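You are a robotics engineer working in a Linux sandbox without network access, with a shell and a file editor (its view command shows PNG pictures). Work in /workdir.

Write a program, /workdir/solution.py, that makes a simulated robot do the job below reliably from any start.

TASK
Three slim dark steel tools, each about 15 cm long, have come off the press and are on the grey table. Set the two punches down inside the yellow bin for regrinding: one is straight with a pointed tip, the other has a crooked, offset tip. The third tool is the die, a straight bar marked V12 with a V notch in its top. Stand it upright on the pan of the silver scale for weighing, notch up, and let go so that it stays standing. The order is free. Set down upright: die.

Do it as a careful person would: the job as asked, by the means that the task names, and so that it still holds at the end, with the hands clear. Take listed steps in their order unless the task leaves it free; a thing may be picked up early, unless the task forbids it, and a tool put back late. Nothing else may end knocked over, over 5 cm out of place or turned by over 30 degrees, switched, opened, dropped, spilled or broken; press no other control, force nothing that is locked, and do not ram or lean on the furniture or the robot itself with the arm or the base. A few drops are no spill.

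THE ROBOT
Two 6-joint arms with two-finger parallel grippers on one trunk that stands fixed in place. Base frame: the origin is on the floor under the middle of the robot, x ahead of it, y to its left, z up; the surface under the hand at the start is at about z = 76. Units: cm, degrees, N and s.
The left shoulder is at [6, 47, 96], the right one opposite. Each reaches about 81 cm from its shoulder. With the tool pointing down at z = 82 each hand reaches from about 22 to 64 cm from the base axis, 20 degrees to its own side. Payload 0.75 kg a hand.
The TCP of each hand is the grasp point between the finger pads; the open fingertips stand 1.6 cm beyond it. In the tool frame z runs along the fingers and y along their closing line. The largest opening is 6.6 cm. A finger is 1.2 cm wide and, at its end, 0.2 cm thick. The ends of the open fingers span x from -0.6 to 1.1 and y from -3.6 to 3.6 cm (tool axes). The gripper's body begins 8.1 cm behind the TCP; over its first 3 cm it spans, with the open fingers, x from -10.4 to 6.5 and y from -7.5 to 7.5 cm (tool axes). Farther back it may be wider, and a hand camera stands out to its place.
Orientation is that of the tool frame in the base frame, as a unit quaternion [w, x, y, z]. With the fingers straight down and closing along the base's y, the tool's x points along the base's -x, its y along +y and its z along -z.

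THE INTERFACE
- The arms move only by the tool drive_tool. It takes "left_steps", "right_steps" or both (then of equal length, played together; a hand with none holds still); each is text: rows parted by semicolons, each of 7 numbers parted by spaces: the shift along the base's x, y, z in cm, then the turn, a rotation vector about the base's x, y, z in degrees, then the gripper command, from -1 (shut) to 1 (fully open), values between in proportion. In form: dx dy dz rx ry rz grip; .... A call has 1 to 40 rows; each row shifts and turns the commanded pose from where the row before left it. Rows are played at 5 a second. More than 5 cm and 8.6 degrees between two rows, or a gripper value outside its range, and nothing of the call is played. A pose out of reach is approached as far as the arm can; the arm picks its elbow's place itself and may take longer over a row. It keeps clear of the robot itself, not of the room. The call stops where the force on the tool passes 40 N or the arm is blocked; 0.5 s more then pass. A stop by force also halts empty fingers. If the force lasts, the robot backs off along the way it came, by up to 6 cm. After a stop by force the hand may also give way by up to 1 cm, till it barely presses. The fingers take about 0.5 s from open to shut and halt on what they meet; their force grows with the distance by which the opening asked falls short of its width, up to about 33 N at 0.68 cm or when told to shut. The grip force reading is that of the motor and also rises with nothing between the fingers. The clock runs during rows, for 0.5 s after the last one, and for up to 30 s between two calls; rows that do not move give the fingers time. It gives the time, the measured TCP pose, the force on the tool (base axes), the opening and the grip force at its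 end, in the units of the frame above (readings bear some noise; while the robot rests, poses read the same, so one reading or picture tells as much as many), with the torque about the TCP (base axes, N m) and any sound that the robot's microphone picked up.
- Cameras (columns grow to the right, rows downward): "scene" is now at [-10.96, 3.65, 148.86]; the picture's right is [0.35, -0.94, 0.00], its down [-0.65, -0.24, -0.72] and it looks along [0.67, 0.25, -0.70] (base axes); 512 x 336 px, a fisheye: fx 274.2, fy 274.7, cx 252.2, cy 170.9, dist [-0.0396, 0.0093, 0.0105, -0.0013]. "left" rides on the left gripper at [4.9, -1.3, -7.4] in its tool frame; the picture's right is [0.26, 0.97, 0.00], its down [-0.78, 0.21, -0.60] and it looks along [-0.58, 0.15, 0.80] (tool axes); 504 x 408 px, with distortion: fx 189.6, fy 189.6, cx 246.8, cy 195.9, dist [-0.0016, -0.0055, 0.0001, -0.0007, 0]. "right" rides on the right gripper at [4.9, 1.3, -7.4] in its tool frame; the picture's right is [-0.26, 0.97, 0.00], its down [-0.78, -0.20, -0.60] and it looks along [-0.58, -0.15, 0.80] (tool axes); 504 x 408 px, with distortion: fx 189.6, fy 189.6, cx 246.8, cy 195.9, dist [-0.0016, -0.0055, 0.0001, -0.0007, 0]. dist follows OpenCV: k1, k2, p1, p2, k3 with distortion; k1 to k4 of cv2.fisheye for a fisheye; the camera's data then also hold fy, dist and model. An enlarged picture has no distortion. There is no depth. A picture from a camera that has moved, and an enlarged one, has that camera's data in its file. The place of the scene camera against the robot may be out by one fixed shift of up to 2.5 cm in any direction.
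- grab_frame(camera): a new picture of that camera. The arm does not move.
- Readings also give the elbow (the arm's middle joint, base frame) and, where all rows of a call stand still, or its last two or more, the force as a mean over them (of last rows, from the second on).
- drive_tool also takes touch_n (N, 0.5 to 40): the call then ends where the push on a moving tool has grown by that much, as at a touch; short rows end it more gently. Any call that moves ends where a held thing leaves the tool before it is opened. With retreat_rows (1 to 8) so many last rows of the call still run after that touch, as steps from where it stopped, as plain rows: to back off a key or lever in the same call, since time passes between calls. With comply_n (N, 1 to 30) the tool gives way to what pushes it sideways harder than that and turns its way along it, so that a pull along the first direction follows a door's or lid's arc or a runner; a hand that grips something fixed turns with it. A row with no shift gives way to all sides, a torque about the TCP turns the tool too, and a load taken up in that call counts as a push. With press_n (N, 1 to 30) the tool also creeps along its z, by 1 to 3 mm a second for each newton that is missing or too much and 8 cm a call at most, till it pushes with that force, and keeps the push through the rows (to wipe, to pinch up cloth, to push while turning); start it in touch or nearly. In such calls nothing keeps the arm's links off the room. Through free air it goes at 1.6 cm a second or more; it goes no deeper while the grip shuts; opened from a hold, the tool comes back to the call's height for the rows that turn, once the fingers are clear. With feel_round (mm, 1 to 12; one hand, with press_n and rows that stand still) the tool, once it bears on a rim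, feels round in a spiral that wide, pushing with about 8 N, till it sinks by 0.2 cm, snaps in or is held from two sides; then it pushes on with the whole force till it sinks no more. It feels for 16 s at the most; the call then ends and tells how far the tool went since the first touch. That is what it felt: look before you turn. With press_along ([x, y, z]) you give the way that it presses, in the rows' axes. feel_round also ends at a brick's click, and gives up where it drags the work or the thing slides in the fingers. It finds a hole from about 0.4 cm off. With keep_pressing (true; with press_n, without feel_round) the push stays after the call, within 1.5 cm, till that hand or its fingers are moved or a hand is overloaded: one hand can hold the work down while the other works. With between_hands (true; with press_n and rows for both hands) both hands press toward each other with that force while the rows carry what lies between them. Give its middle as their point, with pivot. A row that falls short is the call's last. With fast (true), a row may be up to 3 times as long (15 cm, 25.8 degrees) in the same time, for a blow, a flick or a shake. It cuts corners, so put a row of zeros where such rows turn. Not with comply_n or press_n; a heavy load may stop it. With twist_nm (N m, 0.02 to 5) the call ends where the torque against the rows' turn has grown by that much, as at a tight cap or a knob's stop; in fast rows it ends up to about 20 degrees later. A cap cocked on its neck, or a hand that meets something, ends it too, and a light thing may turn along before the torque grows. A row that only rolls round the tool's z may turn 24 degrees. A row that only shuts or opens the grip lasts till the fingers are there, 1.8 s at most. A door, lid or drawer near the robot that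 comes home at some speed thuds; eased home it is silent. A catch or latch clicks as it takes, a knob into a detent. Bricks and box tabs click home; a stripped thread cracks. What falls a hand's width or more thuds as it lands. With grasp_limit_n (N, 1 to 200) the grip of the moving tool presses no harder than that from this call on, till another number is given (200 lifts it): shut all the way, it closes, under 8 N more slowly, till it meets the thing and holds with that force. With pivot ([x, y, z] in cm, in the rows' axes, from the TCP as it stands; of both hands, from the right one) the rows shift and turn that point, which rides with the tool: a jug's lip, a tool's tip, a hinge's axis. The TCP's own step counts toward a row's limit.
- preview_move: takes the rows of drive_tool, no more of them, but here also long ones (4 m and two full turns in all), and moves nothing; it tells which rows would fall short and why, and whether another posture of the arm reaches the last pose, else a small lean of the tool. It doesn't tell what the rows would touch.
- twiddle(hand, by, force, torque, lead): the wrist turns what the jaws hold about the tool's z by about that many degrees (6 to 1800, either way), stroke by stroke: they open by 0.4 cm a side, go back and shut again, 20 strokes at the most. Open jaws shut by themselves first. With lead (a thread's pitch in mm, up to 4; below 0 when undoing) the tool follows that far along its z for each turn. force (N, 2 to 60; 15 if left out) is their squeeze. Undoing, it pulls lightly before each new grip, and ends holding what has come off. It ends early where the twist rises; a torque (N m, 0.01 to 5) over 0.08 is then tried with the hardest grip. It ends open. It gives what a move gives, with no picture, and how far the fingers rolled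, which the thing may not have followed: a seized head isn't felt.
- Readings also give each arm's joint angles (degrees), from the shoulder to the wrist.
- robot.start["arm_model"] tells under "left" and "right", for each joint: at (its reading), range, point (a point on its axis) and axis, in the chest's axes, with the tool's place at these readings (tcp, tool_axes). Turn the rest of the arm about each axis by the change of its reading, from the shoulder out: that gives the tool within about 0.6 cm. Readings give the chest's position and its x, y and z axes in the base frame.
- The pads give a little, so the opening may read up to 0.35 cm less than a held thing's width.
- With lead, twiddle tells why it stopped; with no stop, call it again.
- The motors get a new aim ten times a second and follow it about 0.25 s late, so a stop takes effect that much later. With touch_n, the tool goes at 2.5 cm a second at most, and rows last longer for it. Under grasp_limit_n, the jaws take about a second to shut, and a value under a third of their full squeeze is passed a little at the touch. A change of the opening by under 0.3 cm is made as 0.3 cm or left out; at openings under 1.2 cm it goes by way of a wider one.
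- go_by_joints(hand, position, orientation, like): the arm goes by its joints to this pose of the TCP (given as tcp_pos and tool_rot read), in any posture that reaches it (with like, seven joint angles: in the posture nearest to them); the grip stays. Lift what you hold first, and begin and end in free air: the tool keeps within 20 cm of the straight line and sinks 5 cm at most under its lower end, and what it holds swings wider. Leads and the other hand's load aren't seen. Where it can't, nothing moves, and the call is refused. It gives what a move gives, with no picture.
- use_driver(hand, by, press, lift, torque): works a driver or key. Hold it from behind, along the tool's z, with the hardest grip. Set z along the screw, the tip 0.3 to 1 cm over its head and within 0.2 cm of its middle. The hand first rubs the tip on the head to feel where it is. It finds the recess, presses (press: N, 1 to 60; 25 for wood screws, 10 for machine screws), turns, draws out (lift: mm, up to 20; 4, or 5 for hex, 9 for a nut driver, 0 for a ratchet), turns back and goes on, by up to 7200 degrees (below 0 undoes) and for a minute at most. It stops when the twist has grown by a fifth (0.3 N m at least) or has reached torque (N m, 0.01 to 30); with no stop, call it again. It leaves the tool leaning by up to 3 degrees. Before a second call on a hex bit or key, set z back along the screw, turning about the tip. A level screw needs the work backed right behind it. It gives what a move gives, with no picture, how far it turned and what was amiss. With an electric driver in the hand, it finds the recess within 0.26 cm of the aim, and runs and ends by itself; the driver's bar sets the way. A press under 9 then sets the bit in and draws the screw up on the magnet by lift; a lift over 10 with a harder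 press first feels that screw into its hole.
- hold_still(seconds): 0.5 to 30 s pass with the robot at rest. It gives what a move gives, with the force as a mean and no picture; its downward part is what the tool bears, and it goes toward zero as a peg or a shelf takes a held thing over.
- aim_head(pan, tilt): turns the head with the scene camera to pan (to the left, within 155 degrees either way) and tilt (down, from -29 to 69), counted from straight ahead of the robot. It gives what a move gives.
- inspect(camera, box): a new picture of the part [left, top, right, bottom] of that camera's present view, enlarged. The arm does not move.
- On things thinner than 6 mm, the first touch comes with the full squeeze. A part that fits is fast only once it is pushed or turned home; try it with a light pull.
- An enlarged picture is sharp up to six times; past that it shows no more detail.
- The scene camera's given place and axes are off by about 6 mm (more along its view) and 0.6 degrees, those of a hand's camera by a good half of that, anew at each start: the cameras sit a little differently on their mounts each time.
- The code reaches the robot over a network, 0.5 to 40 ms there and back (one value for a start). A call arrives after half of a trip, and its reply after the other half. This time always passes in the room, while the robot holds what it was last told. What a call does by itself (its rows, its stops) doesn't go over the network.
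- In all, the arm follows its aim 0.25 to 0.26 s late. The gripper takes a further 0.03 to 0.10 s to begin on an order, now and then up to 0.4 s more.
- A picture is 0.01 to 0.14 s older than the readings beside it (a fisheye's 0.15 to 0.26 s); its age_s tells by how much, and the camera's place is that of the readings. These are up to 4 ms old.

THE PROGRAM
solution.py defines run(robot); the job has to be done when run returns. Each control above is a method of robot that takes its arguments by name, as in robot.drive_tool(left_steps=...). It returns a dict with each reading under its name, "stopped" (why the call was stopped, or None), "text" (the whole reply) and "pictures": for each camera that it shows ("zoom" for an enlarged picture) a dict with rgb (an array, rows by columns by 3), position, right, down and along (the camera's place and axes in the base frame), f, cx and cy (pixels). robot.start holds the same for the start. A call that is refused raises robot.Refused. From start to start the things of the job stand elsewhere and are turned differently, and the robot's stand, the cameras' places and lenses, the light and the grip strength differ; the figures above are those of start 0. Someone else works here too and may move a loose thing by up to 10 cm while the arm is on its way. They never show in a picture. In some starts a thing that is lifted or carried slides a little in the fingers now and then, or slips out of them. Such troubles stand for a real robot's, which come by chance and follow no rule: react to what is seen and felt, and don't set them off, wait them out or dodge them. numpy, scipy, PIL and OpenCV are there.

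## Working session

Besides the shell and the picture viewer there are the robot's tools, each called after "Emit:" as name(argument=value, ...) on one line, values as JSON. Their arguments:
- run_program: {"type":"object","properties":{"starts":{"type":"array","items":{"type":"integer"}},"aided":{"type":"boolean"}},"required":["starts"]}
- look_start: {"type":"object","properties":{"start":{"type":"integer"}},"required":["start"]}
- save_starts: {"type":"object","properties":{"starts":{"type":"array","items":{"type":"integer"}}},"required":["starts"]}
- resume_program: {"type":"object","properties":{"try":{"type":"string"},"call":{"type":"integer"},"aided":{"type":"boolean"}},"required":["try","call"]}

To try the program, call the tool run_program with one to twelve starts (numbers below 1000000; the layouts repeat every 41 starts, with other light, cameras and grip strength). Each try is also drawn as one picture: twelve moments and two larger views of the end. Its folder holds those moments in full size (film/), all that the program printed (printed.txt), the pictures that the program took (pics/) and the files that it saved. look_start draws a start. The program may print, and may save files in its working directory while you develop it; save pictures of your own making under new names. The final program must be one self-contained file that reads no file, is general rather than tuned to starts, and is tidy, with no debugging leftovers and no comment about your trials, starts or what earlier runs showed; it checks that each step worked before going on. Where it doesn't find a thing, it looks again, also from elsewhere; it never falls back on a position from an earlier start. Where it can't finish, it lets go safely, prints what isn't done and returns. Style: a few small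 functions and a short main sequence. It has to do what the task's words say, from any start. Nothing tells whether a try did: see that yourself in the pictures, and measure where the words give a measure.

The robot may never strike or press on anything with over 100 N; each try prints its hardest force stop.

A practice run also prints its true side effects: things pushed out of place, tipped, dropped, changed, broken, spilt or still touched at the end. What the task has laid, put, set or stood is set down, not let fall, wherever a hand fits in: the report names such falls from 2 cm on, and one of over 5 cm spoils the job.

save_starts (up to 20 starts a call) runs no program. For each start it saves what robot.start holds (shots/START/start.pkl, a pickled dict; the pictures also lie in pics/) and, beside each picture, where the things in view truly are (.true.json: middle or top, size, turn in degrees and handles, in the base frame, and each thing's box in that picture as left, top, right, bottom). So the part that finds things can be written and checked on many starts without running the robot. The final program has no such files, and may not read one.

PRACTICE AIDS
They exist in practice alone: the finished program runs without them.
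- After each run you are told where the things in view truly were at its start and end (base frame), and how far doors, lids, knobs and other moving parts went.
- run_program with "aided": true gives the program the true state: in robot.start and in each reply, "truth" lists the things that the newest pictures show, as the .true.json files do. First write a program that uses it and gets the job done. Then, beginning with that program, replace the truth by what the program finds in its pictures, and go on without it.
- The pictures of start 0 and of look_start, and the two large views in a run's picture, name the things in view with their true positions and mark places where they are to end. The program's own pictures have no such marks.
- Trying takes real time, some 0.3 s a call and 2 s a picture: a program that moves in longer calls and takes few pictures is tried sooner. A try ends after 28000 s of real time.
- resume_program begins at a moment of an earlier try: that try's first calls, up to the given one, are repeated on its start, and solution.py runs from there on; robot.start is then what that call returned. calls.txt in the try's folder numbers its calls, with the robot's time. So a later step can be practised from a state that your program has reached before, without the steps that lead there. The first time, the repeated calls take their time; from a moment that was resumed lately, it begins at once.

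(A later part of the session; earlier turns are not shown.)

```bash
cd /workdir; cat src/p3_vision.py
```

```text
# ---------------------------------------------------------------- fitting shapes to pictures

HIDDEN = 9
FAVOUR = 0.05


class Body:
    """A pose that a fit may move away from where it is expected, within `doubt` (cm and degrees, base axes)."""

    def __init__(self, expected, doubt, shape=None):
        self.pose, self.expected, self.doubt, self.shape = expected, expected, doubt, shape


class View:
    """An enlarged picture, taken by a camera that rides on the body `carrier`."""

    def __init__(self, picture, carrier, carrier_as_read):
        self.f, self.centre = picture['f'], np.array([picture['cx'], picture['cy']])
        self.carrier, self.mount = carrier, inverse(carrier_as_read) @ camera_pose(picture)
        self.rgb = picture['rgb'].astype(np.float32)
        self.hidden = np.zeros(self.rgb.shape[:2], np.uint8)
        self.slopes, self.directions = {}, {}

    @property
    def camera(self):
        return self.carrier.pose @ self.mount

    def pixels(self, points):
        local = apply(inverse(self.camera), points)
        return local[..., :2] / np.maximum(local[..., 2:], 0.5) * self.f + self.centre

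    def paint(self, canvas, points, value):
        corners = np.clip(self.pixels(points), -2e4, 2e4)
        cv2.fillPoly(canvas, [np.int32(corners * 16)], value, shift=4)

    def image(self, look):
        """The picture as that look shows in it: yellowness (positive where yellow) or else brightness."""
        red, green, blue = np.moveaxis(self.rgb, -1, 0)
        if look == 'yellow':
            return np.clip(np.log((np.minimum(red, green * 1.2) + 12) / (blue + 12)) - 0.45, -0.3, 0.3)
        return np.log((red + green + blue) / 3 + 15)

    def slope(self, look, blur):
        """The gradient of that image, in contrast per blur length."""
        if (look, blur) not in self.slopes:
            image = cv2.GaussianBlur(self.image(look), (0, 0), blur)
            self.slopes[look, blur] = np.dstack(np.gradient(image)[::-1]) * np.float32(2.5 * blur)
        return self.slopes[look, blur]

    def direction(self, look, blur):
        """The same with strong edges held down, and none where the view is hidden."""
        if (look, blur) not in self.directions:
            slope = self.slope(look, blur) * (self.hidden == 0)[..., None]
            self.directions[look, blur] = slope / (norm(slope)[..., None] + np.float32(0.1))
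        return self.directions[look, blur]


def camera_pose(picture):
    axes = np.transpose([picture['right'], picture['down'], picture['along']])
    return pose(picture['position'], Rotation.from_matrix(axes))


def sample(image, pixels, outside=0, mode=cv2.INTER_LINEAR):
    return cv2.remap(image, np.float32(pixels), None, mode, borderValue=outside)


def visible_edges(view, shape, frame, masked=True):
    """Edge points that the view shows: places, picture normals toward the brighter side, and if that side is known."""
    eye = apply(inverse(frame), view.camera[:3, 3])
    facing = np.flatnonzero(((eye - shape.middles) * shape.normals).sum(1) > 0)
    tones = np.zeros(view.hidden.shape, np.int16)
    for i in sorted(facing, key=lambda i: (len(shape.faces[i]) > 4, -norm(eye - shape.middles[i]))):
        shiny = frame[2, :3] @ shape.normals[i] > 0.6
        view.paint(tones, apply(frame, shape.faces[i]), 2 if shape.look != 'dark' else 1 if shiny else -2)
    if masked:
        tones[view.hidden > 0] = HIDDEN
    points = apply(frame, shape.points)
    pixels = view.pixels(points)
    along = unit(view.pixels(points + 0.05 * shape.tangents @ frame[:3, :3].T) - pixels)
    normals = along[:, ::-1] * (1, -1)
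    sides = pixels[:, None] + normals[:, None] * [[1.5], [-1.5]]
    ahead, behind = sample(tones, sides, HIDDEN, cv2.INTER_NEAREST).T
    seen = (ahead != behind) & (ahead != HIDDEN) & (behind != HIDDEN) & (apply(inverse(view.camera), points)[:, 2] > 2)
    return points[seen], (normals * np.sign(ahead - behind)[:, None])[seen], (abs(ahead - behind) > 1)[seen]


def edge_offsets(view, body, reach):
    """For each visible edge point, how many pixels away the picture has that edge, and how clearly."""
    points, normals, signed = visible_edges(view, body.shape, body.pose)
    if not len(points):
        return points, normals, np.zeros(0), np.zeros(0)
    span = np.linspace(-1, 1, 21)
    probes = view.pixels(points)[:, None] + normals[:, None] * (span * reach)[:, None]
    blur = 1.2 if reach < 8 else 2.0
    contrast = (sample(view.slope(body.shape.look, blur), probes) * normals[:, None]).sum(-1)
    contrast = np.where(signed[:, None], np.maximum(contrast, 0), abs(contrast))
    contrast[sample(view.hidden, probes, 1, cv2.INTER_NEAREST) > 0] = 0
    best = np.clip(np.argmax(np.sqrt(contrast) * (1 - 0.5 * span ** 2), 1), 1, len(span) - 2)
    rows = np.arange(len(best))
    before, peak, after = (contrast[rows, best + i] for i in (-1, 0, 1))
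    between = np.clip((after - before) / np.maximum(2 * (2 * peak - before - after), 1e-6), -1, 1)
    return points, normals, (span[best] + 0.1 * between) * reach, peak ** 2 / (peak ** 2 + 0.08 ** 2)


def bodies_in(sights):
    return list(dict.fromkeys(body for view, thing in sights for body in (view.carrier, thing)))


def fit(sights, reach, bodies=None):
    """Moves the bodies, or all things and cameras, till the edges of each (view, thing) lie on those in the picture."""
    bodies = bodies or bodies_in(sights)
    inverse_doubt = 1 / np.concatenate([body.doubt for body in bodies])
    for reach in np.r_[np.geomspace(reach, 3, 9), 3, 3]:
        normal = np.diag(inverse_doubt ** 2)
        wish = np.concatenate([step_between(body.pose, body.expected) for body in bodies]) * inverse_doubt ** 2
        for view, thing in sights:
            points, normals, offsets, clarity = edge_offsets(view, thing, reach)
            local = apply(inverse(view.camera), points)
            pull = np.c_[normals, -(normals * local[:, :2]).sum(1) / local[:, 2]] * view.f / local[:, 2:]
            pull = pull @ view.camera[:3, :3].T
            rows = np.hstack([np.c_[pull, np.radians(np.cross(points - body.pose[:3, 3], pull))]
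                              * ((body is thing) - (body is view.carrier)) for body in bodies])
            weights = clarity / (1 + (offsets / (0.3 * reach)) ** 2) / (0.5 * reach) ** 2
            normal += rows.T @ (rows * weights[:, None])
            wish += rows.T @ (weights * offsets)
        damping = np.tile([1, 1, 1, 0.05, 0.05, 0.05], len(bodies)) * 0.3
        for body, step in zip(bodies, np.linalg.solve(normal + np.diag(damping), wish).reshape(-1, 6)):
            body.pose = stepped(body.pose, step)


def match(sights):
    """The share of the visible edges that the pictures confirm; a few edge points count for little."""
    confirmed, total = 0, 15
    for view, thing in sights:
        points, _, offsets, clarity = edge_offsets(view, thing, 4.0)
        slack = 1 + 0.06 * view.f / norm(points - view.camera[:3, 3])
        confirmed, total = confirmed + (clarity / (1 + (offsets / slack) ** 4)).sum(), total + len(points)
    return confirmed / total


def bin_overlap(view, frame):
    """How well the bin's silhouette at that pose covers the yellow in the picture; it tells the bin's ends apart."""
    silhouette = np.zeros_like(view.hidden)
    for face in BIN.faces:
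        view.paint(silhouette, apply(frame, face), 1)
    return view.image('yellow')[silhouette > view.hidden].sum()


def best_fit(thing, trials, reach, support=None):
    """Fits the thing from each (guess, views) and keeps the first fit or a clearly better one; gives its sights.

    With supporting sights of other things, the cameras are fitted along with it.
    """
    everything = bodies_in([(view, thing) for _, views in trials for view in views] + (support or []))
    before, outcomes = [body.pose for body in everything], []
    for guess, views in trials:
        for body, frame in zip(everything, before):
            body.pose = frame
        thing.pose = thing.expected = guess
        sights = [(view, thing) for view in views]
        fit(sights + (support or []), reach, [thing] if support is None else None)
        outcomes.append((match(sights), sights, [body.pose for body in everything]))
    _, sights, after = max(outcomes, key=lambda outcome: outcome[0] + FAVOUR * (outcome is outcomes[0]))
    for body, frame in zip(everything, after):
        body.pose = frame
    thing.expected = thing.pose
    return sights


def agreement(view, shape, frame, moves, blur):
    """How well the picture shows the shape after each of the moves (base frame) from that pose."""
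    points, normals, signed = visible_edges(view, shape, frame, masked=False)
    if len(points) < 15:
        return np.zeros(len(moves))
    keep = slice(None, None, 1 + len(points) // 80)
    to_camera = np.float32(inverse(view.camera) @ moves)[:, :3].reshape(-1, 4)
    local = (np.float32(np.insert(points[keep], 3, 1, axis=1)) @ to_camera.T).reshape(-1, len(moves), 3)
    pixels = local[..., :2] / np.maximum(local[..., 2:], 0.5) * view.f + np.float32(view.centre)
    alike = np.einsum('psk,pk->ps', sample(view.direction(shape.look, blur), pixels), np.float32(normals[keep]))
    return np.where(signed[keep, None], alike, abs(alike)).mean(0)


def search(view, shape, starts, half, cell, count=3):
    """Slides each start pose over the table by up to `half`; gives the (score, pose) that the picture shows best."""
    axis = np.arange(-half, half + cell / 2, cell)
    shifts = box(axis, axis, (0,))
    blur = round(max(1.2, 0.4 * cell * view.f / norm(starts[0][:3, 3] - view.camera[:3, 3])), 1)
    scores = np.array([agreement(view, shape, start, pose(shifts), blur) for start in starts])
    found = []
    for _ in range(count):
        start, shift = np.unravel_index(scores.argmax(), scores.shape)
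        found.append((scores.max(), stepped(starts[start], shifts[shift])))
        alike = [norm(step_between(other, starts[start])[3:]) < 25 for other in starts]
        scores[np.ix_(alike, norm(shifts - shifts[shift]) < 2.5)] = -1
    return found


def align(hand, sights):
    """Finds how a hand truly stands by what its camera shows: fits it from where it is and from the likeliest turns."""
    outcomes, guesses = [], [hand.pose]
    hand.pose, eye = hand.expected, sights[0][0].camera[:3, 3]
    turns = box(*[np.arange(-7.5, 8, 1.5)] * 3)
    moves = pose(eye, turns) @ pose(-eye)
    scores = sum(agreement(view, thing.shape, thing.pose, inverse(moves), 2.5) for view, thing in sights)
    scores -= (norm(turns) / 40) ** 2
    for _ in range(3):
        guesses.append(moves[scores.argmax()] @ hand.expected)
        scores[norm(turns - turns[scores.argmax()]) < 3.5] = -1
    for hand.pose in guesses:
        fit(sights, 14, [hand])
        outcomes.append((match(sights) - (norm(step_between(hand.expected, hand.pose)[3:]) / 25) ** 2, hand.pose))
    hand.pose = max(outcomes, key=lambda outcome: outcome[0])[1]
```

```bash
cd /workdir; cat src/p4_arm.py src/p5_cell.py
```

```text
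# ---------------------------------------------------------------- the arms

DOWN = pose(turn=[0, 180, 0])
ARM_LENGTH, EASY_REACH, HAND_LENGTH = 60.6, 54.5, 20.0
WIDE_OPEN, LYING_OPENING, RELEASE_OPENING = 6.6, 5.4, 3.6
TRAVEL_HEIGHT = TABLE + 27
FINGER = np.array([(x, y, z) for x, thickness, z in [(-.6, .3, 1.6), (1.1, .3, 1.6), (2.9, 2.2, -3.2), (2.9, 2.2, -4.5),
                                                     (-2.3, 2.4, -5), (2.2, 3, -8.1), (-2.3, 3, -8.1)]
                   for y in (0, thickness)])
PAD = np.array([0.25, 0, 0.7])


class Trouble(Exception):
    """A step did not work; the job goes on with a new look."""


def tool_pose(at, heading, pitch=0.0, roll=0.0):
    """Fingers down with the camera looking toward `heading`, then pointed that way by `pitch` and rolled."""
    angles = np.stack(np.broadcast_arrays(heading, np.negative(pitch), roll), -1)
    return pose(at, Rotation.from_euler('ZYX', angles, degrees=True)) @ DOWN


def swung(held, angle):
    """A held thing's pose in the tool frame, once it has turned between the pads."""
    return pose(PAD, np.multiply.outer(angle, [0, 1, 0])) @ pose(-PAD) @ held


class Arm:
    """One arm. `pose` is where its tool truly is: the reading, put right by what the cameras last showed."""

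    doubt = (0.6, 0.6, 0.6, 2.0, 2.0, 2.0)

    def __init__(self, robot, side):
        self.robot, self.side, self.sign = robot, side, 1 if side == 'left' else -1
        self.shoulder = np.add(robot.start['chest position'], robot.start['arm_model'][side]['point'][1])
        self.reply, self.error, self.bias = robot.start, np.eye(4), np.zeros(3)
        self.opening, self.load, self.taken_at, self.misses, self.picture = WIDE_OPEN, None, None, [], None
        self.expected = self.read
        self.mount = inverse(self.read) @ camera_pose(robot.start['pictures'][side])

    @property
    def read(self):
        return pose(self.reply[self.side + '_tcp_pos'],
                    Rotation.from_quat(np.roll(self.reply[self.side + '_tool_rot'], -1)))

    @property
    def pose(self):
        return self.read @ self.error

    @pose.setter
    def pose(self, frame):
        self.error = inverse(self.read) @ frame

    @property
    def width(self):
        return self.reply[self.side + '_grip_width']

    @property
    def held(self):
        return inverse(self.pose) @ self.load.pose

    def hand_parts(self, width):
        """The hand as convex parts in the tool frame: two fingers, rail, body and the two camera housings."""
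        finger = FINGER + (0, width / 2, 0)
        return [finger, finger * (1, -1, 1), box((-2.6, 2.6), (-7.5, 7.5), (-10.6, -8.1)),
                box((-3, 3), (-3, 3), (-23, -10)), box((3.9, 6.3), (0, -2.5 * self.sign), (-9, -6.5)),
                box((-10.4, -5.5), (-2.3, 2.3), (-14, -9.3))]

    def parts(self):
        """Hand and links as convex parts in the base frame."""
        joint = box(*[(-3.5, 3.5)] * 3)
        shoulder, elbow, wrist = self.shoulder, self.reply[self.side + '_elbow'], self.wrist(self.pose) + self.shoulder
        links = [np.vstack([joint + a, joint + b]) for a, b in ((shoulder, elbow), (elbow, wrist))]
        return [apply(self.pose, part) for part in self.hand_parts(self.width)] + links

    def wrist(self, tools):
        return tools[..., :3, 3] - HAND_LENGTH * tools[..., :3, 2] - self.shoulder

    def forearm(self, tools):
        """The forearm's axes at these tool poses: z along it, x to its underside."""
        wrist = self.wrist(tools)
        steep = np.arccos(unit(wrist)[..., 2]) + np.arccos(np.minimum(norm(wrist) / ARM_LENGTH, 1))
        return Rotation.from_euler('ZY', np.stack([bearing(wrist), np.degrees(steep)], -1), degrees=True)

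    def against_forearm(self, tools):
        return self.forearm(tools).inv() * turn_of(tools)

    def strain(self, tools):
        """How near a tool pose comes to the arm's full stretch, its joint limits or a straight wrist."""
        distance = norm(self.wrist(tools))
        roll, bend, spin = abs(self.against_forearm(tools).as_euler('ZYZ', degrees=True)).T
        return (excess(distance, EASY_REACH) ** 2 / 2 + excess(22, distance) + excess(30, bend) ** 2 / 100
                + (excess(bend, 115) + excess(roll, 120) + excess(spin, 160)) / 4)

    def within_reach(self, tool, reach=EASY_REACH):
        """The pose, leaned out or in as far as needed to keep the elbow bent and the wrist from flipping over."""
        leans = np.outer(sorted(np.arange(-45, 60, 0.25), key=abs), unit(np.cross(tool[:3, 3] - self.shoulder, UP)))
        leaned = pose(tool[:3, 3], Rotation.from_rotvec(leans, degrees=True) * turn_of(tool))
        down, aside, _ = self.against_forearm(leaned).apply(UP).T
        stretched = excess(norm(self.wrist(leaned)), reach + 1e-6)
        return leaned[np.argmin(stretched + 20 * excess(0.25, np.maximum(down, abs(aside))))]

    def polar(self, tool):
        """Bearing and distance from the shoulder, height, and the tool's heading off that bearing, pitch and roll."""
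        out = tool[:3, 3] - self.shoulder
        heading, dip, roll = turn_of(tool @ DOWN).as_euler('ZYX', degrees=True)
        spin = (heading - bearing(out) + 180) % 360 - 180
        return np.array([bearing(out), norm(out[:2]), tool[2, 3], spin, -dip, roll])

    def from_polar(self, azimuth, distance, height, spin, pitch, roll):
        at = apply(pose([*self.shoulder[:2], height], azimuth * UP), [distance, 0, 0])
        return tool_pose(at, azimuth + spin, pitch, roll)

    def drive(self, steps, **options):
        """Plays the steps and tells if they all ran; a held thing rides along."""
        grip = 2 * self.opening / WIDE_OPEN - 1
        held = self.held if self.load else None
        for first in range(0, len(steps), 40):
            rows = ';'.join(' '.join(f'{value:.4f}' for value in (*step, grip)) for step in steps[first:first + 40])
            try:
                self.reply = self.robot.drive_tool(**{self.side + '_steps': rows}, **options)
            except self.robot.Refused as refusal:
                raise Trouble(f'a move was refused: {refusal}') from refusal
            self.picture, self.bias = None, turn_of(self.error).as_rotvec(degrees=True)
            if self.load:
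                self.load.pose = self.pose @ held
                if self.width < HALF_THICK:
                    lost, self.load, lost.pose = self.load, None, None
                    raise Trouble(f'the {lost.name} left the fingers')
            if self.reply['stopped']:
                return False
        return True

    def follow(self, path, speed, **options):
        """Moves through the tool poses at `speed` cm a row. Steps count from the reading, so sag stays made up for."""
        steps = []
        for start, end in zip([self.pose, *path], path):
            step = step_between(start, end)
            count = int(max(norm(step[:3]) / speed, norm(step[3:]) / min(3 * speed, 8))) + 1
            steps += [step / count] * count
        return self.drive(steps, **options)

    def settle(self, target, slack=0.3):
        """Takes up what the soft joints lag behind."""
        for _ in range(4):
            miss = step_between(self.pose, target)
            near = norm(miss[:3]) < slack and norm(miss[3:]) < 5 * slack
            if near or not self.follow([stepped(self.pose, 0.8 * miss)], 0.5):
                break

    def feel_down(self, height):
        """Lowers the tool to a touch at about that height; a stop higher up may come from friction."""
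        for touch, slack in ((8, 0.75), (14, 0.85), (20, 0.95), (30, 1.05)):
            self.follow([stepped(self.pose, (height - 0.7 - self.pose[2, 3]) * UP)], 0.15, touch_n=touch)
            if self.read[2, 3] < height + slack:
                return
        raise Trouble(f'the {self.side} hand does not get down')

    def sweep(self, stops, speed):
        """Moves through the polar stops, round the shoulder."""
        reach = max(EASY_REACH, norm(self.wrist(self.from_polar(*stops[-1]))))
        path = []
        for start, end in zip([self.polar(self.pose), *stops], stops):
            change = abs(end - start)
            count = int(1.2 * max(norm(change[:3]) / speed, (change[0] + norm(change[3:])) / min(3 * speed, 8))) + 1
            path += [self.within_reach(self.from_polar(*at), reach) for at in np.linspace(start, end, count + 1)[1:]]
        return self.follow(path, 1.3 * speed)

    def travel(self, target, height=TRAVEL_HEIGHT):
        """Up, round at the lesser reach, and down to the target. Friction alone can stop a move, so it tries again."""
        for speed in np.array([1, 0.5, 0.3]) * (2 if self.load else 3.5):
            start, end = self.polar(self.pose), self.polar(target)
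            inner, outer = sorted((start, end), key=lambda stop: stop[1])
            corner = np.r_[outer[0], inner[1:]]
            over = [np.r_[stop[:2], max(stop[2], height), stop[3:]] for stop in (start, corner, end)]
            near = norm(step_between(self.pose, target)[:2]) < 3 and abs(end - start)[3:].max() < 20
            if self.sweep([end] if near else [*over, end], speed) and norm(step_between(self.pose, target)[:3]) < 6:
                return
        raise Trouble(f'the {self.side} arm was stopped on its way')

    def grip(self, opening):
        """Opens or shuts the fingers on the spot."""
        self.opening, self.load = opening, None
        if not any(self.drive(np.zeros((3, 6))) for _ in range(3)):
            raise Trouble(f'the {self.side} fingers were stopped')

    def park(self, aside=47, heading=0):
        """Waits on its own side, that far from the middle."""
        home = tool_pose([30, aside * self.sign, TABLE + 30], -heading * self.sign)
        if norm(step_between(self.pose, home)[:3]) > 5:
            self.travel(home)


# ---------------------------------------------------------------- finding things

RESTING = (2, 2, 0.01, 0.01, 0.01, 6)
LOOSE = (1.5, 1.5, 1.5, 8, 8, 8)
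LEANS = (-16, 16, -36, 36)  # A tool that has fallen may rest with one end on something.
SEEN = 0.55
SPOT = 0.5
TILES = [(x, y, TABLE) for x in (34, 58) for y in (-36, -12, 12, 36)]


class Thing(Body):
    """`stances` are the ways it can rest; `holds` are points between parallel flanks, in its own frame."""

    def __init__(self, name, shape, stances, holds=()):
        super().__init__(None, RESTING, shape)
        self.name, self.holds = name, np.array(holds, float)
        self.stances = [(stance, RESTING) for stance in stances]
        for angle, stance in product(LEANS if holds else (), stances):
            if stance is not UPRIGHT:
                leaning = pose(turn=[0, angle, 0]) @ stance
                self.stances.append((stepped(leaning, -apply(leaning, shape.corners)[:, 2].min() * UP), LOOSE))

    @property
    def corners(self):
        return apply(self.pose, self.shape.corners)

    @property
    def middle(self):
        return apply(self.pose, self.shape.corners.mean(0))

    @property
    def stands(self):
        return self.pose is not None and self.pose[2, 0] > 0.9


def spun(frame, most=180, step=5):
    """The pose turned about the vertical, step by step up to `most` degrees either way."""
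    return [stepped(frame, [0, 0, 0, 0, 0, yaw]) for yaw in range(-most, most + 1, step)]


def candidates(thing, searches, half, cell, ground=None):
    """The trials worth fitting, best first, from sliding the start poses of each (view, starts) over the table."""
    found = [(score, guess, [view]) for view, starts in searches
             for score, guess in search(view, thing.shape, starts, half, cell) if score > 0
             if not ground or abs(apply(guess, thing.shape.corners)[:, 2].min() - ground(guess[:3, 3])[2]) < 1.5]
    found.sort(key=lambda each: -each[0])
    return [(guess, views) for score, guess, views in found if score >= 0.8 * found[0][0]]


def credit(thing, sights):
    """How far a find is to be believed. A leaning tool is easily mistaken, so both cameras have to show it."""
    if thing.doubt is LOOSE:
        return np.sqrt(match(sights[:1]) * match(sights[1:])) - 0.06
    return max(match(sights), match(sights[:1]) - 0.1)


class Cell:
    """The robot, its cameras and what they have shown."""

    def __init__(self, robot):
        self.robot = robot
        self.arms = self.left, self.right = Arm(robot, 'left'), Arm(robot, 'right')
        self.landmarks = self.bin, self.scale = Thing('bin', BIN, [np.eye(4)]), Thing('scale', SCALE, [np.eye(4)])
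        self.die = Thing('die', DIE, DIE_STANCES, [(5, 0, 0)])
        self.punches = [Thing('straight punch', STRAIGHT, STRAIGHT_STANCES, [(3.2, 0, 0), (-3.7, 0, 0)]),
                        Thing('offset punch', OFFSET, OFFSET_STANCES, [(3.3, 1, 0), (-3.7, -0.5, 0)])]
        self.covered = np.zeros((0, 3))
        robot.aim_head(pan=0, tilt=46)
        self.head_as_read = camera_pose(robot.grab_frame(camera='scene')['pictures']['scene'])
        self.head = Body(self.head_as_read, (1.2, 1.2, 1.2, 0.5, 0.5, 0.5))

    @property
    def pan(self):
        """The middle of the scale's pan."""
        return self.scale.pose[:3, 3] + (1.8, 0, PAN_HEIGHT)

    def other(self, arm):
        return self.left if arm is self.right else self.right

    def others(self, thing):
        """The other things whose places are known."""
        everything = *self.landmarks, self.die, *self.punches
        return [other for other in everything if other is not thing and other.pose is not None]

    def zoom(self, points=None, arm=None):
        """An enlarged picture that holds the points, or all the view, from that hand or else the scene camera."""
        camera = arm.side if arm else 'scene'
        lens = self.robot.start['pictures'][camera]
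        size = np.array(lens['rgb'].shape[1::-1])
        frame = [0, 0, *size]
        if points is not None:
            local = apply(inverse(arm.pose @ arm.mount if arm else self.head.pose), points)
            angle = np.arctan2(norm(local[:, :2]), local[:, 2])
            pixels = unit(local[:, :2]) * lens['f'] * (np.tan(angle) if arm else angle)[:, None]
            half = np.clip(np.ptp(pixels, axis=0).max() / 2 + 10, 43, 160)
            middle = np.clip((pixels.min(0) + pixels.max(0)) / 2 + (lens['cx'], lens['cy']), half, size - half)
            frame = [*(middle - half), *(middle + half)]
        return self.robot.inspect(camera=camera, box=[int(side) for side in frame])['pictures']['zoom']

    def scene_view(self, thing, picture=None):
        """The scene camera's view of the thing, from that picture or a new one."""
        self.head.expected = pose(self.head.pose[:3, 3], turn_of(self.head_as_read))
        view = View(picture or self.zoom(thing.corners), self.head, self.head_as_read)
        return self.masked(view, thing, self.left.parts() + self.right.parts())

    def hand_view(self, thing, arm):
        """The hand camera's view of the thing; its picture is kept till the arm moves."""
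        if arm.picture is None:
            arm.picture = self.zoom(arm=arm)
        arm.expected = arm.read @ pose(turn=0.8 * arm.bias)
        return self.masked(View(arm.picture, arm, arm.read), thing, arm.parts()[:3] + self.other(arm).parts())

    def masked(self, view, thing, parts):
        """Marks where those parts of the robot, and things in front, hide the thing."""
        eye = view.camera[:3, 3]
        for part in parts:
            if (apply(inverse(view.camera), part)[:, 2] > 1).any():
                outline = cv2.convexHull(np.float32(view.pixels(part)), returnPoints=False).ravel()
                view.paint(view.hidden, part[outline], 1)
        for other in self.others(thing):
            if other not in self.landmarks and (thing.pose is None or thing in self.landmarks):
                hides = np.ones(len(other.shape.faces), bool)
            elif thing.pose is not None:
                near, far = apply(inverse(other.pose), [eye, thing.middle])[:, None] - other.shape.middles
                hides = (near * other.shape.normals).sum(1) * (far * other.shape.normals).sum(1) < 0
            else:
                continue
            for face in compress(other.shape.faces, hides):
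                view.paint(view.hidden, apply(other.pose, face), 1)
        view.hidden = cv2.dilate(view.hidden, cv2.getStructuringElement(cv2.MORPH_ELLIPSE, (11, 11)))
        return view

    def track(self, landmark):
        """Measures bin or scale with the scene camera, also if it has been moved; gives the sights of it."""
        known = landmark.pose
        sights = best_fit(landmark, [(known, [self.scene_view(landmark)])], 8)
        if match(sights) < SEEN:
            wide = self.scene_view(landmark, self.zoom(landmark.middle + box((-22, 22), (-22, 22), (0,))))
            trials = candidates(landmark, [(wide, spun(known, 60))], 12, 1.0)
            moved = best_fit(landmark, trials or [(known, [wide])], 12)
            if match(moved) > SEEN:
                return moved
            landmark.pose = landmark.expected = known
        return sights

    def orient(self, *arms):
        """Finds by bin and scale how the cameras truly stand; gives the sights that show this."""
        landmarks = [landmark for landmark in self.landmarks if landmark.pose is not None]
        sights = [sight for landmark in landmarks for sight in self.track(landmark)]
        if landmarks:
            for arm in arms:
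                from_hand = [(self.hand_view(landmark, arm), landmark) for landmark in landmarks]
                align(arm, from_hand)
                sights += from_hand
            fit(sights, 8)
        return sights

    def ground(self, place):
        """The spot on which a thing at that place rests: on the table, on the scale or across the bin's rim."""
        for landmark, half, height in ((self.scale, SCALE_HALF, PAN_HEIGHT), (self.bin, BIN_HALF, BIN_HEIGHT)):
            if landmark.pose is not None and (abs(apply(inverse(landmark.pose), place)[:2]) < half).all():
                return np.r_[place[:2], TABLE + height]
        return np.r_[place[:2], TABLE]

    def places(self):
        """Spots round which to search, so that table, scale and bin are covered."""
        return TILES + [self.ground(other.pose[:3, 3]) for other in self.landmarks if other.pose is not None]

    def search_for(self, thing, places, arms=()):
        """Searches round each (view, place) for the thing, stance by stance; a second camera checks what is found."""
        thing.pose, most = None, 20 if thing is self.scale else 180
        support, best = self.orient(*arms), (SEEN, None, RESTING)
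        for stance, thing.doubt in thing.stances:
            searches = [(view, spun(pose(place) @ stance, most)) for view, place in places]
            trials = candidates(thing, searches, 13, 1.0 if thing in self.landmarks else 0.6, self.ground)
            for thing.pose, views in trials if arms else ():
                nearer = min(arms, key=lambda arm: norm(arm.pose[:3, 3] - thing.middle))
                views.append(self.scene_view(thing) if views[0].carrier is nearer else self.hand_view(thing, nearer))
            if not trials:
                continue
            sights = best_fit(thing, trials, 10, support)
            views = [view for view, _ in sights]
            if thing.stands:
                best_fit(thing, [(guess, views) for guess in spun(thing.pose, 80, 20)], 10, support)
            elif thing is self.bin:
                best_fit(thing, [(max(spun(thing.pose, step=180), key=partial(bin_overlap, views[0])), views)], 10)
            best = max(best, (credit(thing, sights), thing.pose, thing.doubt), key=lambda each: each[0])
            if best[0] > SEEN + 0.08:
                break
        thing.pose = thing.expected = best[1]
        thing.doubt = best[2]
        return thing.pose is not None

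    def survey(self, *things):
        """Looks everything over with the scene camera; a thing that it misses is left without a pose."""
        shots = [(self.zoom(place + box((-19, 19), (-19, 19), (0, 6))), place) for place in self.places()]
        for thing in things:
            thing.pose = None
            places = [(self.scene_view(thing, picture), place) for picture, place in shots]
            self.search_for(thing, places, () if thing in self.landmarks else self.arms)

    def scout(self, thing):
        """Seeks the thing with the hands' cameras, over one place after the other; tells if it is found."""
        for place in sorted(self.places(), key=lambda place: place[1]):
            arm = self.left if place[1] > 0 else self.right
            self.other(arm).park()
            azimuth, distance, *_ = arm.polar(pose(place))
            height = max(TRAVEL_HEIGHT, place[2] + 20)
            arm.travel(arm.within_reach(arm.from_polar(azimuth, max(distance - 12, 26), height, 0, 10, 0)))
            if self.search_for(thing, [(self.hand_view(thing, arm), place)], [arm]):
                break
        arm.park()
        return thing.pose is not None

    def seek(self, thing):
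        """Looks for a thing whose place is not known, first from afar; tells if it is found."""
        self.back_away()
        self.survey(thing)
        return thing.pose is not None or self.scout(thing)

    def back_away(self):
        """Brings the empty hands to where they are clear of everything and their cameras overlook the table."""
        for arm in (self.right, self.left):
            if arm.opening < RELEASE_OPENING:
                arm.grip(RELEASE_OPENING)
            arm.park(aside=25, heading=45)

    def look_at(self, thing, arm):
        """Measures a resting thing from that hand and from afar, also if it has been moved; tells if it was seen."""
        support, known = self.orient(arm), thing.pose
        from_afar = best_fit(thing, [(known, [self.scene_view(thing)])], 8)
        if match(from_afar) > SEEN:
            sights, enough = [(self.hand_view(thing, arm), thing)], SEEN - 0.17
            align(arm, sights + [sight for sight in support if sight[0].carrier is arm])
            fit(sights + from_afar + support, 14)
        else:
            thing.pose, view, enough = known, self.hand_view(thing, arm), SEEN - 0.05
            moved = candidates(thing, [(view, spun(known, 60))], 11, 0.4)
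            sights = best_fit(thing, [(known, [view]), *moved], 14, support)
        if match(sights) < enough:
            thing.pose = None
        return thing.pose is not None

    def look_at_load(self, arm, *helpers):
        """Measures how the held thing sits; it may have slid or swung between the fingers."""
        thing, held = arm.load, arm.held
        for helper in helpers:
            helper.picture = self.zoom(np.r_[self.scale.corners, thing.corners], helper)
        support = self.orient(arm, *helpers)
        thing.pose, thing.doubt = arm.pose @ held, LOOSE
        views = [self.hand_view(thing, each) for each in (arm, *helpers)] + [self.scene_view(thing)]
        swings = [arm.pose @ swung(held, angle) for angle in sorted(range(-60, 61, 12), key=abs)]
        if thing in self.punches:
            swings = [guess for guess in swings if guess[2, 3] < thing.pose[2, 3] + 0.01]  # It can only swing down.
        slides = [thing.pose @ pose([shift, 0, 0]) for shift in (-2.4, -1.2, 1.2, 2.4)]
        sights = best_fit(thing, [(guess, views) for guess in swings + slides], 16)
        fit(sights + support, 12)
        return match(sights)

    def look_in_bin(self, arm):
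        """Notes which spots of the bin's floor are covered by steel; gives the share of the floor that it saw."""
        self.orient(arm)
        view = self.hand_view(self.bin, arm)
        spots = box(*(np.arange(1 - half, half - 0.9, SPOT) for half in BIN_HALF), (BIN_FLOOR + HALF_THICK,))
        pixels = view.pixels(apply(self.bin.pose, spots))[None]
        red, green, blue = sample(view.rgb, pixels)[0].T
        shown = sample(view.hidden, pixels, 1, cv2.INTER_NEAREST)[0] == 0
        yellow = red - blue
        self.covered = spots[shown & (yellow < 0.35 * np.median(yellow[shown]))]
        return shown.mean()
```

```bash
cd /workdir; cat src/p6_plans.py src/p7_job.py
```

```text
# ---------------------------------------------------------------- choosing poses

HOPELESS = 25
STANDING_SLANTS, LYING_SLANTS = list(product((28, 35, 40, 45), (0,))), list(product(range(-36, 46, 9), (0, -12, 12)))


def blocks(cell, but=None):
    """What stands on the table, as (frame, x range, y range, top)."""
    (x, y), rim, scale = BIN_HALF, TABLE + BIN_HEIGHT, pose(cell.scale.pose[:3, 3])
    front = x - .4, x
    walls = [((-x, x), (y - .4, y), rim), ((-x, x), (-y, .4 - y), rim), ((-x, 1 - x), (-y, y), rim),
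             (front, (y - 1.2, y), rim), (front, (-y, 1.2 - y), rim), (front, (-y, y), TABLE + BIN_FRONT)]
    found = [(cell.bin.pose, *wall) for wall in walls]
    control_panel, height_gauge = ((-13, 12), (-50, -15), TABLE + 11), ((-2, 14), (20, 34), TABLE + 20)
    found += [(scale, *control_panel), (scale, *height_gauge)]
    if cell.die is not but and cell.die.stands:
        found += [(pose(cell.die.pose[:3, 3]), (-2.5, 2.5), (-2.5, 2.5), cell.die.pose[2, 3] + 7.5)]
    return found


def clearance(points, obstacles):
    """For each set of points, the least distance to the obstacles; within one, minus the depth below its top."""
    gaps = []
    for frame, xs, ys, top in obstacles:
        x, y, _ = np.moveaxis(apply(inverse(frame), points), -1, 0)
        aside, over = np.hypot(x - np.clip(x, *xs), y - np.clip(y, *ys)), points[..., 2] - top
        gaps.append(np.where(aside < 0.45, over, np.hypot(aside, np.maximum(over, 0))).min(-1))
    return np.min(gaps, 0)


@cache
def hand_points(arm, width):
    """Points on the hand's skin, about a centimetre apart."""
    points = []
    for part in arm.hand_parts(width):
        for a, b in part[ConvexHull(part).simplices[:, [[0, 1], [1, 2], [2, 0]]].reshape(-1, 2)]:
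            points += list(np.linspace(a, b, int(norm(b - a) / 1.2) + 2))
    points = np.array([point for point in points if point[2] > -15])
    return points[np.unique(np.round(points), axis=0, return_index=True)[1]]


def backed_off(tools, thing, distance):
    """The way to a standing thing is along the fingers, to a lying one from above."""
    return tools @ pose([0, 0, -distance]) if thing.stands else pose(distance * UP) @ tools


def grasp_cost(cell, arm, thing, tools, opening):
    """Strain and crowding of each grasp and the way to it, its skew to the flanks, and its likeness to failed ones."""
    squareness, obstacles = abs(tools[:, :3, 1] @ thing.pose[:3, 1:3]).max(1), blocks(cell, thing)
    forearms = apply(pose(arm.wrist(tools) + arm.shoulder, arm.forearm(tools)), np.linspace(0, -20 * UP, 26))
    cost = 100 * (1 - squareness) + 4 * excess(6.5, clearance(forearms, obstacles))
    for missed in arm.misses:
        cost += 2 * (norm(arm.wrist(tools) - arm.wrist(missed)) < 5)
    for back in (0, 2.5, 5):
        moved = backed_off(tools, thing, back)
        gap = clearance(apply(moved, hand_points(arm, opening)), obstacles)
        cost += 0.7 * arm.strain(moved) + 4 * excess(1.5, gap) + HOPELESS * (gap < 0.3)
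    return cost


def grasps(thing):
    """Grasps across the tool at each hold, from above or aslant, with the fingers off the ground."""
    flanks = [side * axis for axis in thing.pose[:3, 1:3].T if abs(axis[2]) < 0.6 for side in (1, -1)]
    tools, slants = [], STANDING_SLANTS if thing.stands else LYING_SLANTS
    for spot, across, (pitch, roll) in product(apply(thing.pose, thing.holds), flanks, slants):
        tool = tool_pose(spot, bearing(across) - 90, 0, np.degrees(np.arcsin(across[2])) + roll)
        tool = tool @ pose(turn=[0, -pitch, 0])
        lift = excess(thing.corners[:, 2].min() + 0.1 + 0.02 * abs(roll), apply(tool, FINGER)[:, 2].min())
        tools.append(stepped(tool, lift * UP))
    return np.array(tools)


def plan_standing(arm, held, place):
    """The cost and the tool pose that stand the die at about that place, for a hand that holds it so."""
    shifts = box((-3, -1.5, 0), (-1.5, 0, 1.5), (0,))
    stands = np.array([stand for shift in shifts for stand in spun(pose(place + shift) @ UPRIGHT, step=10)])
    tools = stands @ inverse(held)
    costs = arm.strain(tools) + 0.1 * norm(stands[:, :2, 3] - place[:2]) + 0.02 * norm(arm.wrist(tools))
    return costs.min(), tools[costs.argmin()]


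def plan_bin_view(cell, arm):
    """The tool pose from which the hand's camera has the bin's floor across its picture, above the fingers."""
    yaws = np.arange(0, 360, 10)
    tools = cell.bin.pose @ pose(35 * UP, np.outer(yaws, UP)) @ pose(turn=[150, 0, 0]) @ inverse(arm.mount)
    return tools[np.argmin(arm.strain(tools) + 6 * abs(np.sin(np.radians(yaws))))]


def cheapest(cost_of, seed, spread):
    """The cheapest choice near the seed, by ever finer random trials."""
    random = np.random.default_rng(0)
    choices = seed + spread * random.standard_normal((300, len(seed)))
    for shrink in np.geomspace(0.7, 0.05, 12):
        best = choices[np.argsort(cost_of(choices))[:10]]
        choices = np.r_[best, best.repeat(12, 0) + shrink * spread * random.standard_normal((120, len(seed)))]
    return best[0]


def judge_laying(cell, arm, punch, held, choices):
    """Cost, tool pose and hold for each (x, y, heading, pitch, roll, turn between the pads, gap above the floor)."""
    x, y, heading, pitch, roll, eased, gap = choices.T
    tools, holds = tool_pose(np.c_[x, y, 0 * x], heading, pitch, roll), swung(held, np.sign(held[0, 3]) * abs(eased))
    tools[:, 2, 3] = TABLE + BIN_FLOOR + abs(gap) - apply(tools @ holds, punch.shape.corners)[..., 2].min(1)
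    laid, long_end = tools @ holds, -7.7 * np.sign(inverse(held)[0, 3])
    corners = apply(laid, punch.shape.corners)
    low, high = apply(laid, [(long_end, 0, 0), (-long_end, 0, 0)]).swapaxes(0, 1)
    lying = low + 2 * abs(long_end) * unit((high - low) * (1, 1, 0))
    across = abs(apply(inverse(cell.bin.pose), np.concatenate([corners, lying[:, None]], 1))[..., :2])
    to_walls = clearance(apply(tools, hand_points(arm, RELEASE_OPENING)), blocks(cell))
    to_steel = norm(corners[:, :, None, :2] - apply(cell.bin.pose, cell.covered[::6])[:, :2]).min((1, 2), initial=3)
    cost = laid[:, 2, 3] - TABLE + 2 * abs(gap) + 0.01 * abs(eased) + 0.02 * abs(roll) + arm.strain(tools)
    cost += 5 * excess(across, BIN_HALF - 2).max(1).sum(1) + 8 * excess(1.4, to_walls) + 0.5 * excess(3, to_steel)
    return cost + 3 * excess(TABLE + 2.5, tools[:, 2, 3]), tools, holds


def plan_laying(cell, arm, punch, held, near=None, freedom=1.0):
    """The cost and the tool pose that lay the punch lowest in the bin, one end on its floor, with the hand clear.

    The third result is the tool pose at which that end first touches; from there on the punch turns in the fingers,
    and the fourth is how it then sits in them.
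    """
    if near is None:
        seeds = [np.r_[cell.bin.pose[:2, 3], bearing(way * cell.bin.pose[:3, 0]), np.zeros(4)] for way in (1, -1)]
    else:
        azimuth, _, _, spin, pitch, roll = arm.polar(near)
        seeds = [np.r_[near[:2, 3], azimuth + spin, pitch, roll, 0, 0]]
    judge, spread = partial(judge_laying, cell, arm, punch, held), np.r_[freedom * np.array([3, 3, 15, 12, 10]), 10, 1]
    outcomes = judge(np.array([cheapest(lambda choices: judge(choices)[0], seed, spread) for seed in seeds]))
    cost, tool, eased = min(zip(*outcomes), key=lambda outcome: outcome[0])
    laid, hanging = (apply(tool @ hold, punch.shape.corners) for hold in (eased, held))
    return cost, tool, stepped(tool, (laid - hanging)[hanging[:, 2].argmin()]), eased


# ---------------------------------------------------------------- the job

ATTEMPTS = 8
SAFE_LEAN, SLANT = 2.2, 43
FIRM_TOUCH = 1.2  # How far the aim goes past a touch, so that the thing truly bears on the ground.


def confirm(cell, arm, thing, limit):
    """Measures the thing anew, and makes sure that it is within that distance of where it was."""
    before = thing.pose
    if not cell.look_at(thing, arm):
        raise Trouble(f'the {thing.name} is not where it was')
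    change = step_between(before, thing.pose)
    if norm(change[:3]) > limit or norm(change[3:]) > 15:
        raise Trouble(f'the {thing.name} has been moved')


def pick(cell, arm, thing, tool, opening):
    """Closes in on the thing in stages, looking at it between them, then grips and lifts it."""
    grasp = inverse(thing.pose) @ tool
    arm.misses.append(tool)
    cell.other(arm).park()
    arm.grip(opening)
    arm.travel(arm.within_reach(backed_off(tool, thing, 12)))
    for back, limit in ((4.5, 3.0), (0 if thing.stands else 1.8, 1.5)):
        confirm(cell, arm, thing, limit)
        target = backed_off(thing.pose @ grasp, thing, back)
        if not arm.follow([backed_off(target, thing, 0.3)], back / 8 + 0.5):
            raise Trouble(f'the hand was stopped on its way to the {thing.name}')
        arm.settle(target, 0.3 + back / 10)
    if not thing.stands:
        arm.feel_down(target[2, 3] - back)
        confirm(cell, arm, thing, 2.0)
    arm.grip(0)
    if not 1 < arm.width < 4.5:
        raise Trouble(f'the fingers missed the {thing.name}')
    arm.load, arm.taken_at, arm.misses = thing, arm.pose, []
    arm.follow([stepped(arm.pose, 5.5 * UP)], 0.7)
    return arm


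def let_go(arm, opening, way_out):
    """Opens the fingers and draws back. Where the thing has come to rest is left to the next look."""
    arm.load.pose = None
    arm.grip(opening)
    arm.follow([way_out], 1.0)


def above(arm, tool):
    return arm.within_reach(pose([*tool[:2, 3], TRAVEL_HEIGHT], turn_of(tool)))


def take_punch(cell, punch):
    """Picks the punch up with the arm and the grasp that can lay it lowest in the bin."""
    tools, options = grasps(punch), []
    # Its long part should point down from the fingers, and to the side where the hand's camera sees it.
    to_camera, _, down = unit(apply(inverse(tools), [punch.middle]))[:, 0].T
    for arm in cell.arms:
        costs = grasp_cost(cell, arm, punch, tools, LYING_OPENING) + 5 * excess(0.45, down) + (to_camera < 0)
        for alike in np.arange(len(tools)).reshape(-1, len(LYING_SLANTS)):
            options += [(costs[i], arm, tools[i]) for i in alike[costs[alike].argsort()[:3]] if costs[i] < HOPELESS]
    if not options:
        punch.pose = None
        raise Trouble(f'no hand can get at the {punch.name}')
    best = np.inf, None, None
    for cost, arm, tool in sorted(options, key=lambda option: option[0]):
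        if cost + 4.2 < best[0]:
            total = cost + plan_laying(cell, arm, punch, inverse(tool) @ punch.pose)[0]
            best = min(best, (total, arm, tool), key=lambda option: option[0])
    return pick(cell, best[1], punch, best[2], LYING_OPENING)


def lay_in_bin(cell, arm):
    """Lowers the punch till its long end lies on the bin's floor, and on as far as the hand fits; then lets go."""
    punch = arm.load
    tool = plan_laying(cell, arm, punch, arm.held)[1]
    arm.travel(above(arm, tool))
    cell.look_at_load(arm)
    _, tool, touch, _ = plan_laying(cell, arm, punch, arm.held, near=tool, freedom=0.8)
    arm.travel(stepped(touch, 3.5 * UP))
    arm.settle(stepped(touch, 3 * UP), 0.5)
    cell.look_at_load(arm)
    _, tool, touch, eased = plan_laying(cell, arm, punch, arm.held, near=tool, freedom=0.25)
    pressing = stepped(tool, -excess(FIRM_TOUCH, touch[2, 3] - tool[2, 3]) * UP)
    arm.follow([touch, tool, pressing], 0.4)
    punch.pose = arm.pose @ eased
    cell.look_at_load(arm)
    corners, atop_other_punch = apply(inverse(cell.bin.pose), punch.corners), BIN_FLOOR + 2 * HALF_THICK
    if corners[:, 2].min() < atop_other_punch + 0.9 and (abs(corners[:, :2]) < BIN_HALF + 0.5).all():
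        let_go(arm, RELEASE_OPENING, stepped(arm.pose, 4 * UP))
    arm.travel(above(arm, arm.pose))
    if arm.load:
        raise Trouble(f'the {punch.name} did not get down in the bin')


def punch_in_bin(cell, punch):
    """Looks down into the bin, again if its floor is not all in view; tells if it holds more steel than before."""
    before, arm = len(cell.covered), cell.left
    cell.other(arm).park()
    arm.grip(WIDE_OPEN)
    for _ in range(3):
        arm.travel(arm.within_reach(plan_bin_view(cell, arm)))
        if cell.look_in_bin(arm) > 0.97:
            break
    return (len(cell.covered) - before) * SPOT ** 2 > 6


def slant(held):
    """The angle between the fingers and the long axis of a held die."""
    return np.degrees(np.arctan2(-held[..., 0, 0], -held[..., 2, 0]))


def take_die(cell, die):
    """Picks the die up by its top, so that the right hand can stand it on the pan."""
    arm, tools = cell.right, grasps(die)
    costs, holds = grasp_cost(cell, arm, die, tools, WIDE_OPEN), inverse(tools) @ die.pose
    if costs.min() > HOPELESS:
        die.pose = None
        raise Trouble('no hand can get at the die')
    if die.stands:
        costs += 0.7 * abs(holds[:, 1, 1]) + [plan_standing(arm, held, cell.pan)[0] for held in holds]
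        return pick(cell, arm, die, tools[costs.argmin()], WIDE_OPEN)
    pick(cell, arm, die, tools[np.argmin(costs + 0.03 * abs(slant(holds) - 90))], WIDE_OPEN)
    cell.look_at_load(arm)
    return arm


def swing_plumb(cell, arm):
    """Eases the grip till the die hangs in the fingers as if it had been taken standing.

    An arm that is out at the pan stays there, as its friction would stop it on the way back with the load.
    """
    at_pan, pitch = arm.pose[0, 3] > cell.pan[0] - 10, SLANT
    for _ in range(4):
        if abs(slant(arm.held) - SLANT) < 15 and plan_standing(arm, arm.held, cell.pan)[0] < 4:
            return
        hanging = swung(arm.held, pitch - slant(arm.held))
        target = plan_standing(arm, hanging, cell.pan + ((0, 0, 4) if at_pan else (-26, -10, 2.5)))[1]
        arm.travel(target, target[2, 3] if at_pan else TRAVEL_HEIGHT)
        for limit in (9, 200):
            arm.drive(np.zeros((8, 6)), grasp_limit_n=limit)
        arm.load.pose = arm.pose @ hanging
        cell.look_at_load(arm)
        pitch = np.clip(pitch + SLANT - slant(arm.held), 38 if at_pan else 10, 65)


def carry_to_pan(cell, arm, helper):
    """Holds the die over the pan, and brings the free hand's camera to where it sees both from the side."""
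    target = stepped(plan_standing(arm, arm.held, cell.pan)[1], 5 * UP)
    arm.travel(target, target[2, 3])
    toward = unit((cell.pan - helper.shoulder) * (1, 1, 0))
    helper.grip(WIDE_OPEN)
    helper.travel(tool_pose(cell.pan - 25 * toward + 24 * UP, bearing(toward), 40))
    cell.orient(helper)


def stand_on_pan(cell, arm):
    """Lowers the die step by step, righting it by sight, and lets go once it stands plumb on its foot."""
    die, helper = arm.load, cell.other(arm)
    swing_plumb(cell, arm)
    carry_to_pan(cell, arm, helper)
    for step in range(12):
        if cell.look_at_load(arm, helper) < 0.7 * SEEN:
            raise Trouble('the die is not seen in the fingers')
        gap, lean = die.corners[:, 2].min() - cell.pan[2], np.degrees(np.arccos(min(die.pose[2, 0], 1)))
        down, righting = gap < 0.3 + 0.1 * excess(step, 4), unit(np.cross(die.pose[:3, 0], UP)) * lean
        if lean > 12 or abs(die.middle - cell.pan)[:2].max() > 5.5:
            swing_plumb(cell, arm)
            carry_to_pan(cell, arm, helper)
        elif down and lean < SAFE_LEAN:
            arm.follow([stepped(arm.pose, -max(gap + 0.1, 0) * UP)], 0.2)
            return let_go(arm, WIDE_OPEN, arm.pose @ pose([0, 0, -11]))
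        elif gap < 0.3:
            foot = apply(die.pose, [-7.5, 0, 0])
            arm.follow([stepped(pose(foot, righting) @ pose(-foot) @ arm.pose, -0.1 * UP)], 0.2)
        else:
            # Turning about the wrist spares shoulder and elbow, whose friction swallows any small step back.
            wrist = arm.wrist(arm.pose) + arm.shoulder
            turn = pose(wrist, righting) @ pose(-wrist)
            wanted = gap - min(3, gap / 2 + 0.6) if lean < SAFE_LEAN or step > 2 else max(gap - 3, min(gap, 1.2))
            sink = apply(turn, die.corners)[:, 2].min() - cell.pan[2] - wanted
            arm.follow([stepped(turn @ arm.pose, -0.4 * sink * UP), stepped(turn @ arm.pose, -sink * UP)], 0.3)
    raise Trouble('the die does not come plumb')


def die_on_pan(cell, die):
    """Tells if the cameras show the die standing on the pan."""
    return cell.seek(die) and die.stands and abs(die.middle - cell.pan)[:2].max() < 7


def put_back(arm):
    """Sets the held thing down, where it was taken if the arm gets there."""
    with suppress(Trouble):
        arm.travel(stepped(arm.taken_at, 4 * UP))
    if arm.load:
        arm.follow([stepped(arm.pose, (TABLE - 1 - arm.load.corners[:, 2].min()) * UP)], 0.2, touch_n=12)
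        let_go(arm, WIDE_OPEN, arm.pose @ pose([0, 0, -11]))


def see_through(cell, thing, take, put, is_done):
    """Takes and puts the thing till a look shows it in its place; one that is lost is sought again."""
    for attempt in range(ATTEMPTS + 2):
        holder = next((arm for arm in cell.arms if arm.load is thing), None)
        try:
            if thing.pose is None and is_done(cell, thing):
                return True
            if attempt >= ATTEMPTS:
                if holder:
                    put_back(holder)
            elif thing.pose is not None or cell.seek(thing):
                put(cell, holder or take(cell, thing))
            else:
                print(f'the {thing.name} is nowhere to be seen')
                break
        except Trouble as trouble:
            print(trouble)
    return False


def look_round(cell):
    """Finds bin and scale, sets the cameras right by them, and finds the tools."""
    cell.back_away()
    cell.survey(*cell.landmarks)
    for landmark in cell.landmarks:
        if landmark.pose is None and not cell.scout(landmark):
            raise Trouble(f'the {landmark.name} is nowhere to be seen')
    cell.survey(cell.die, *cell.punches)


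def run(robot):
    cell = Cell(robot)
    done = dict.fromkeys([cell.die, *cell.punches], False)
    try:
        look_round(cell)
        see_through(cell, cell.die, take_die, stand_on_pan, die_on_pan)
        for punch in cell.punches:
            done[punch] = see_through(cell, punch, take_punch, lay_in_bin, punch_in_bin)
        cell.die.pose = None  # It has to be standing still at the end, so it is looked at anew.
        done[cell.die] = see_through(cell, cell.die, take_die, stand_on_pan, die_on_pan)
        cell.back_away()
    except Trouble as trouble:
        print(trouble)
    for thing in done:
        if not done[thing]:
            print(f'Not done: the {thing.name} is not seen in its place.')
```

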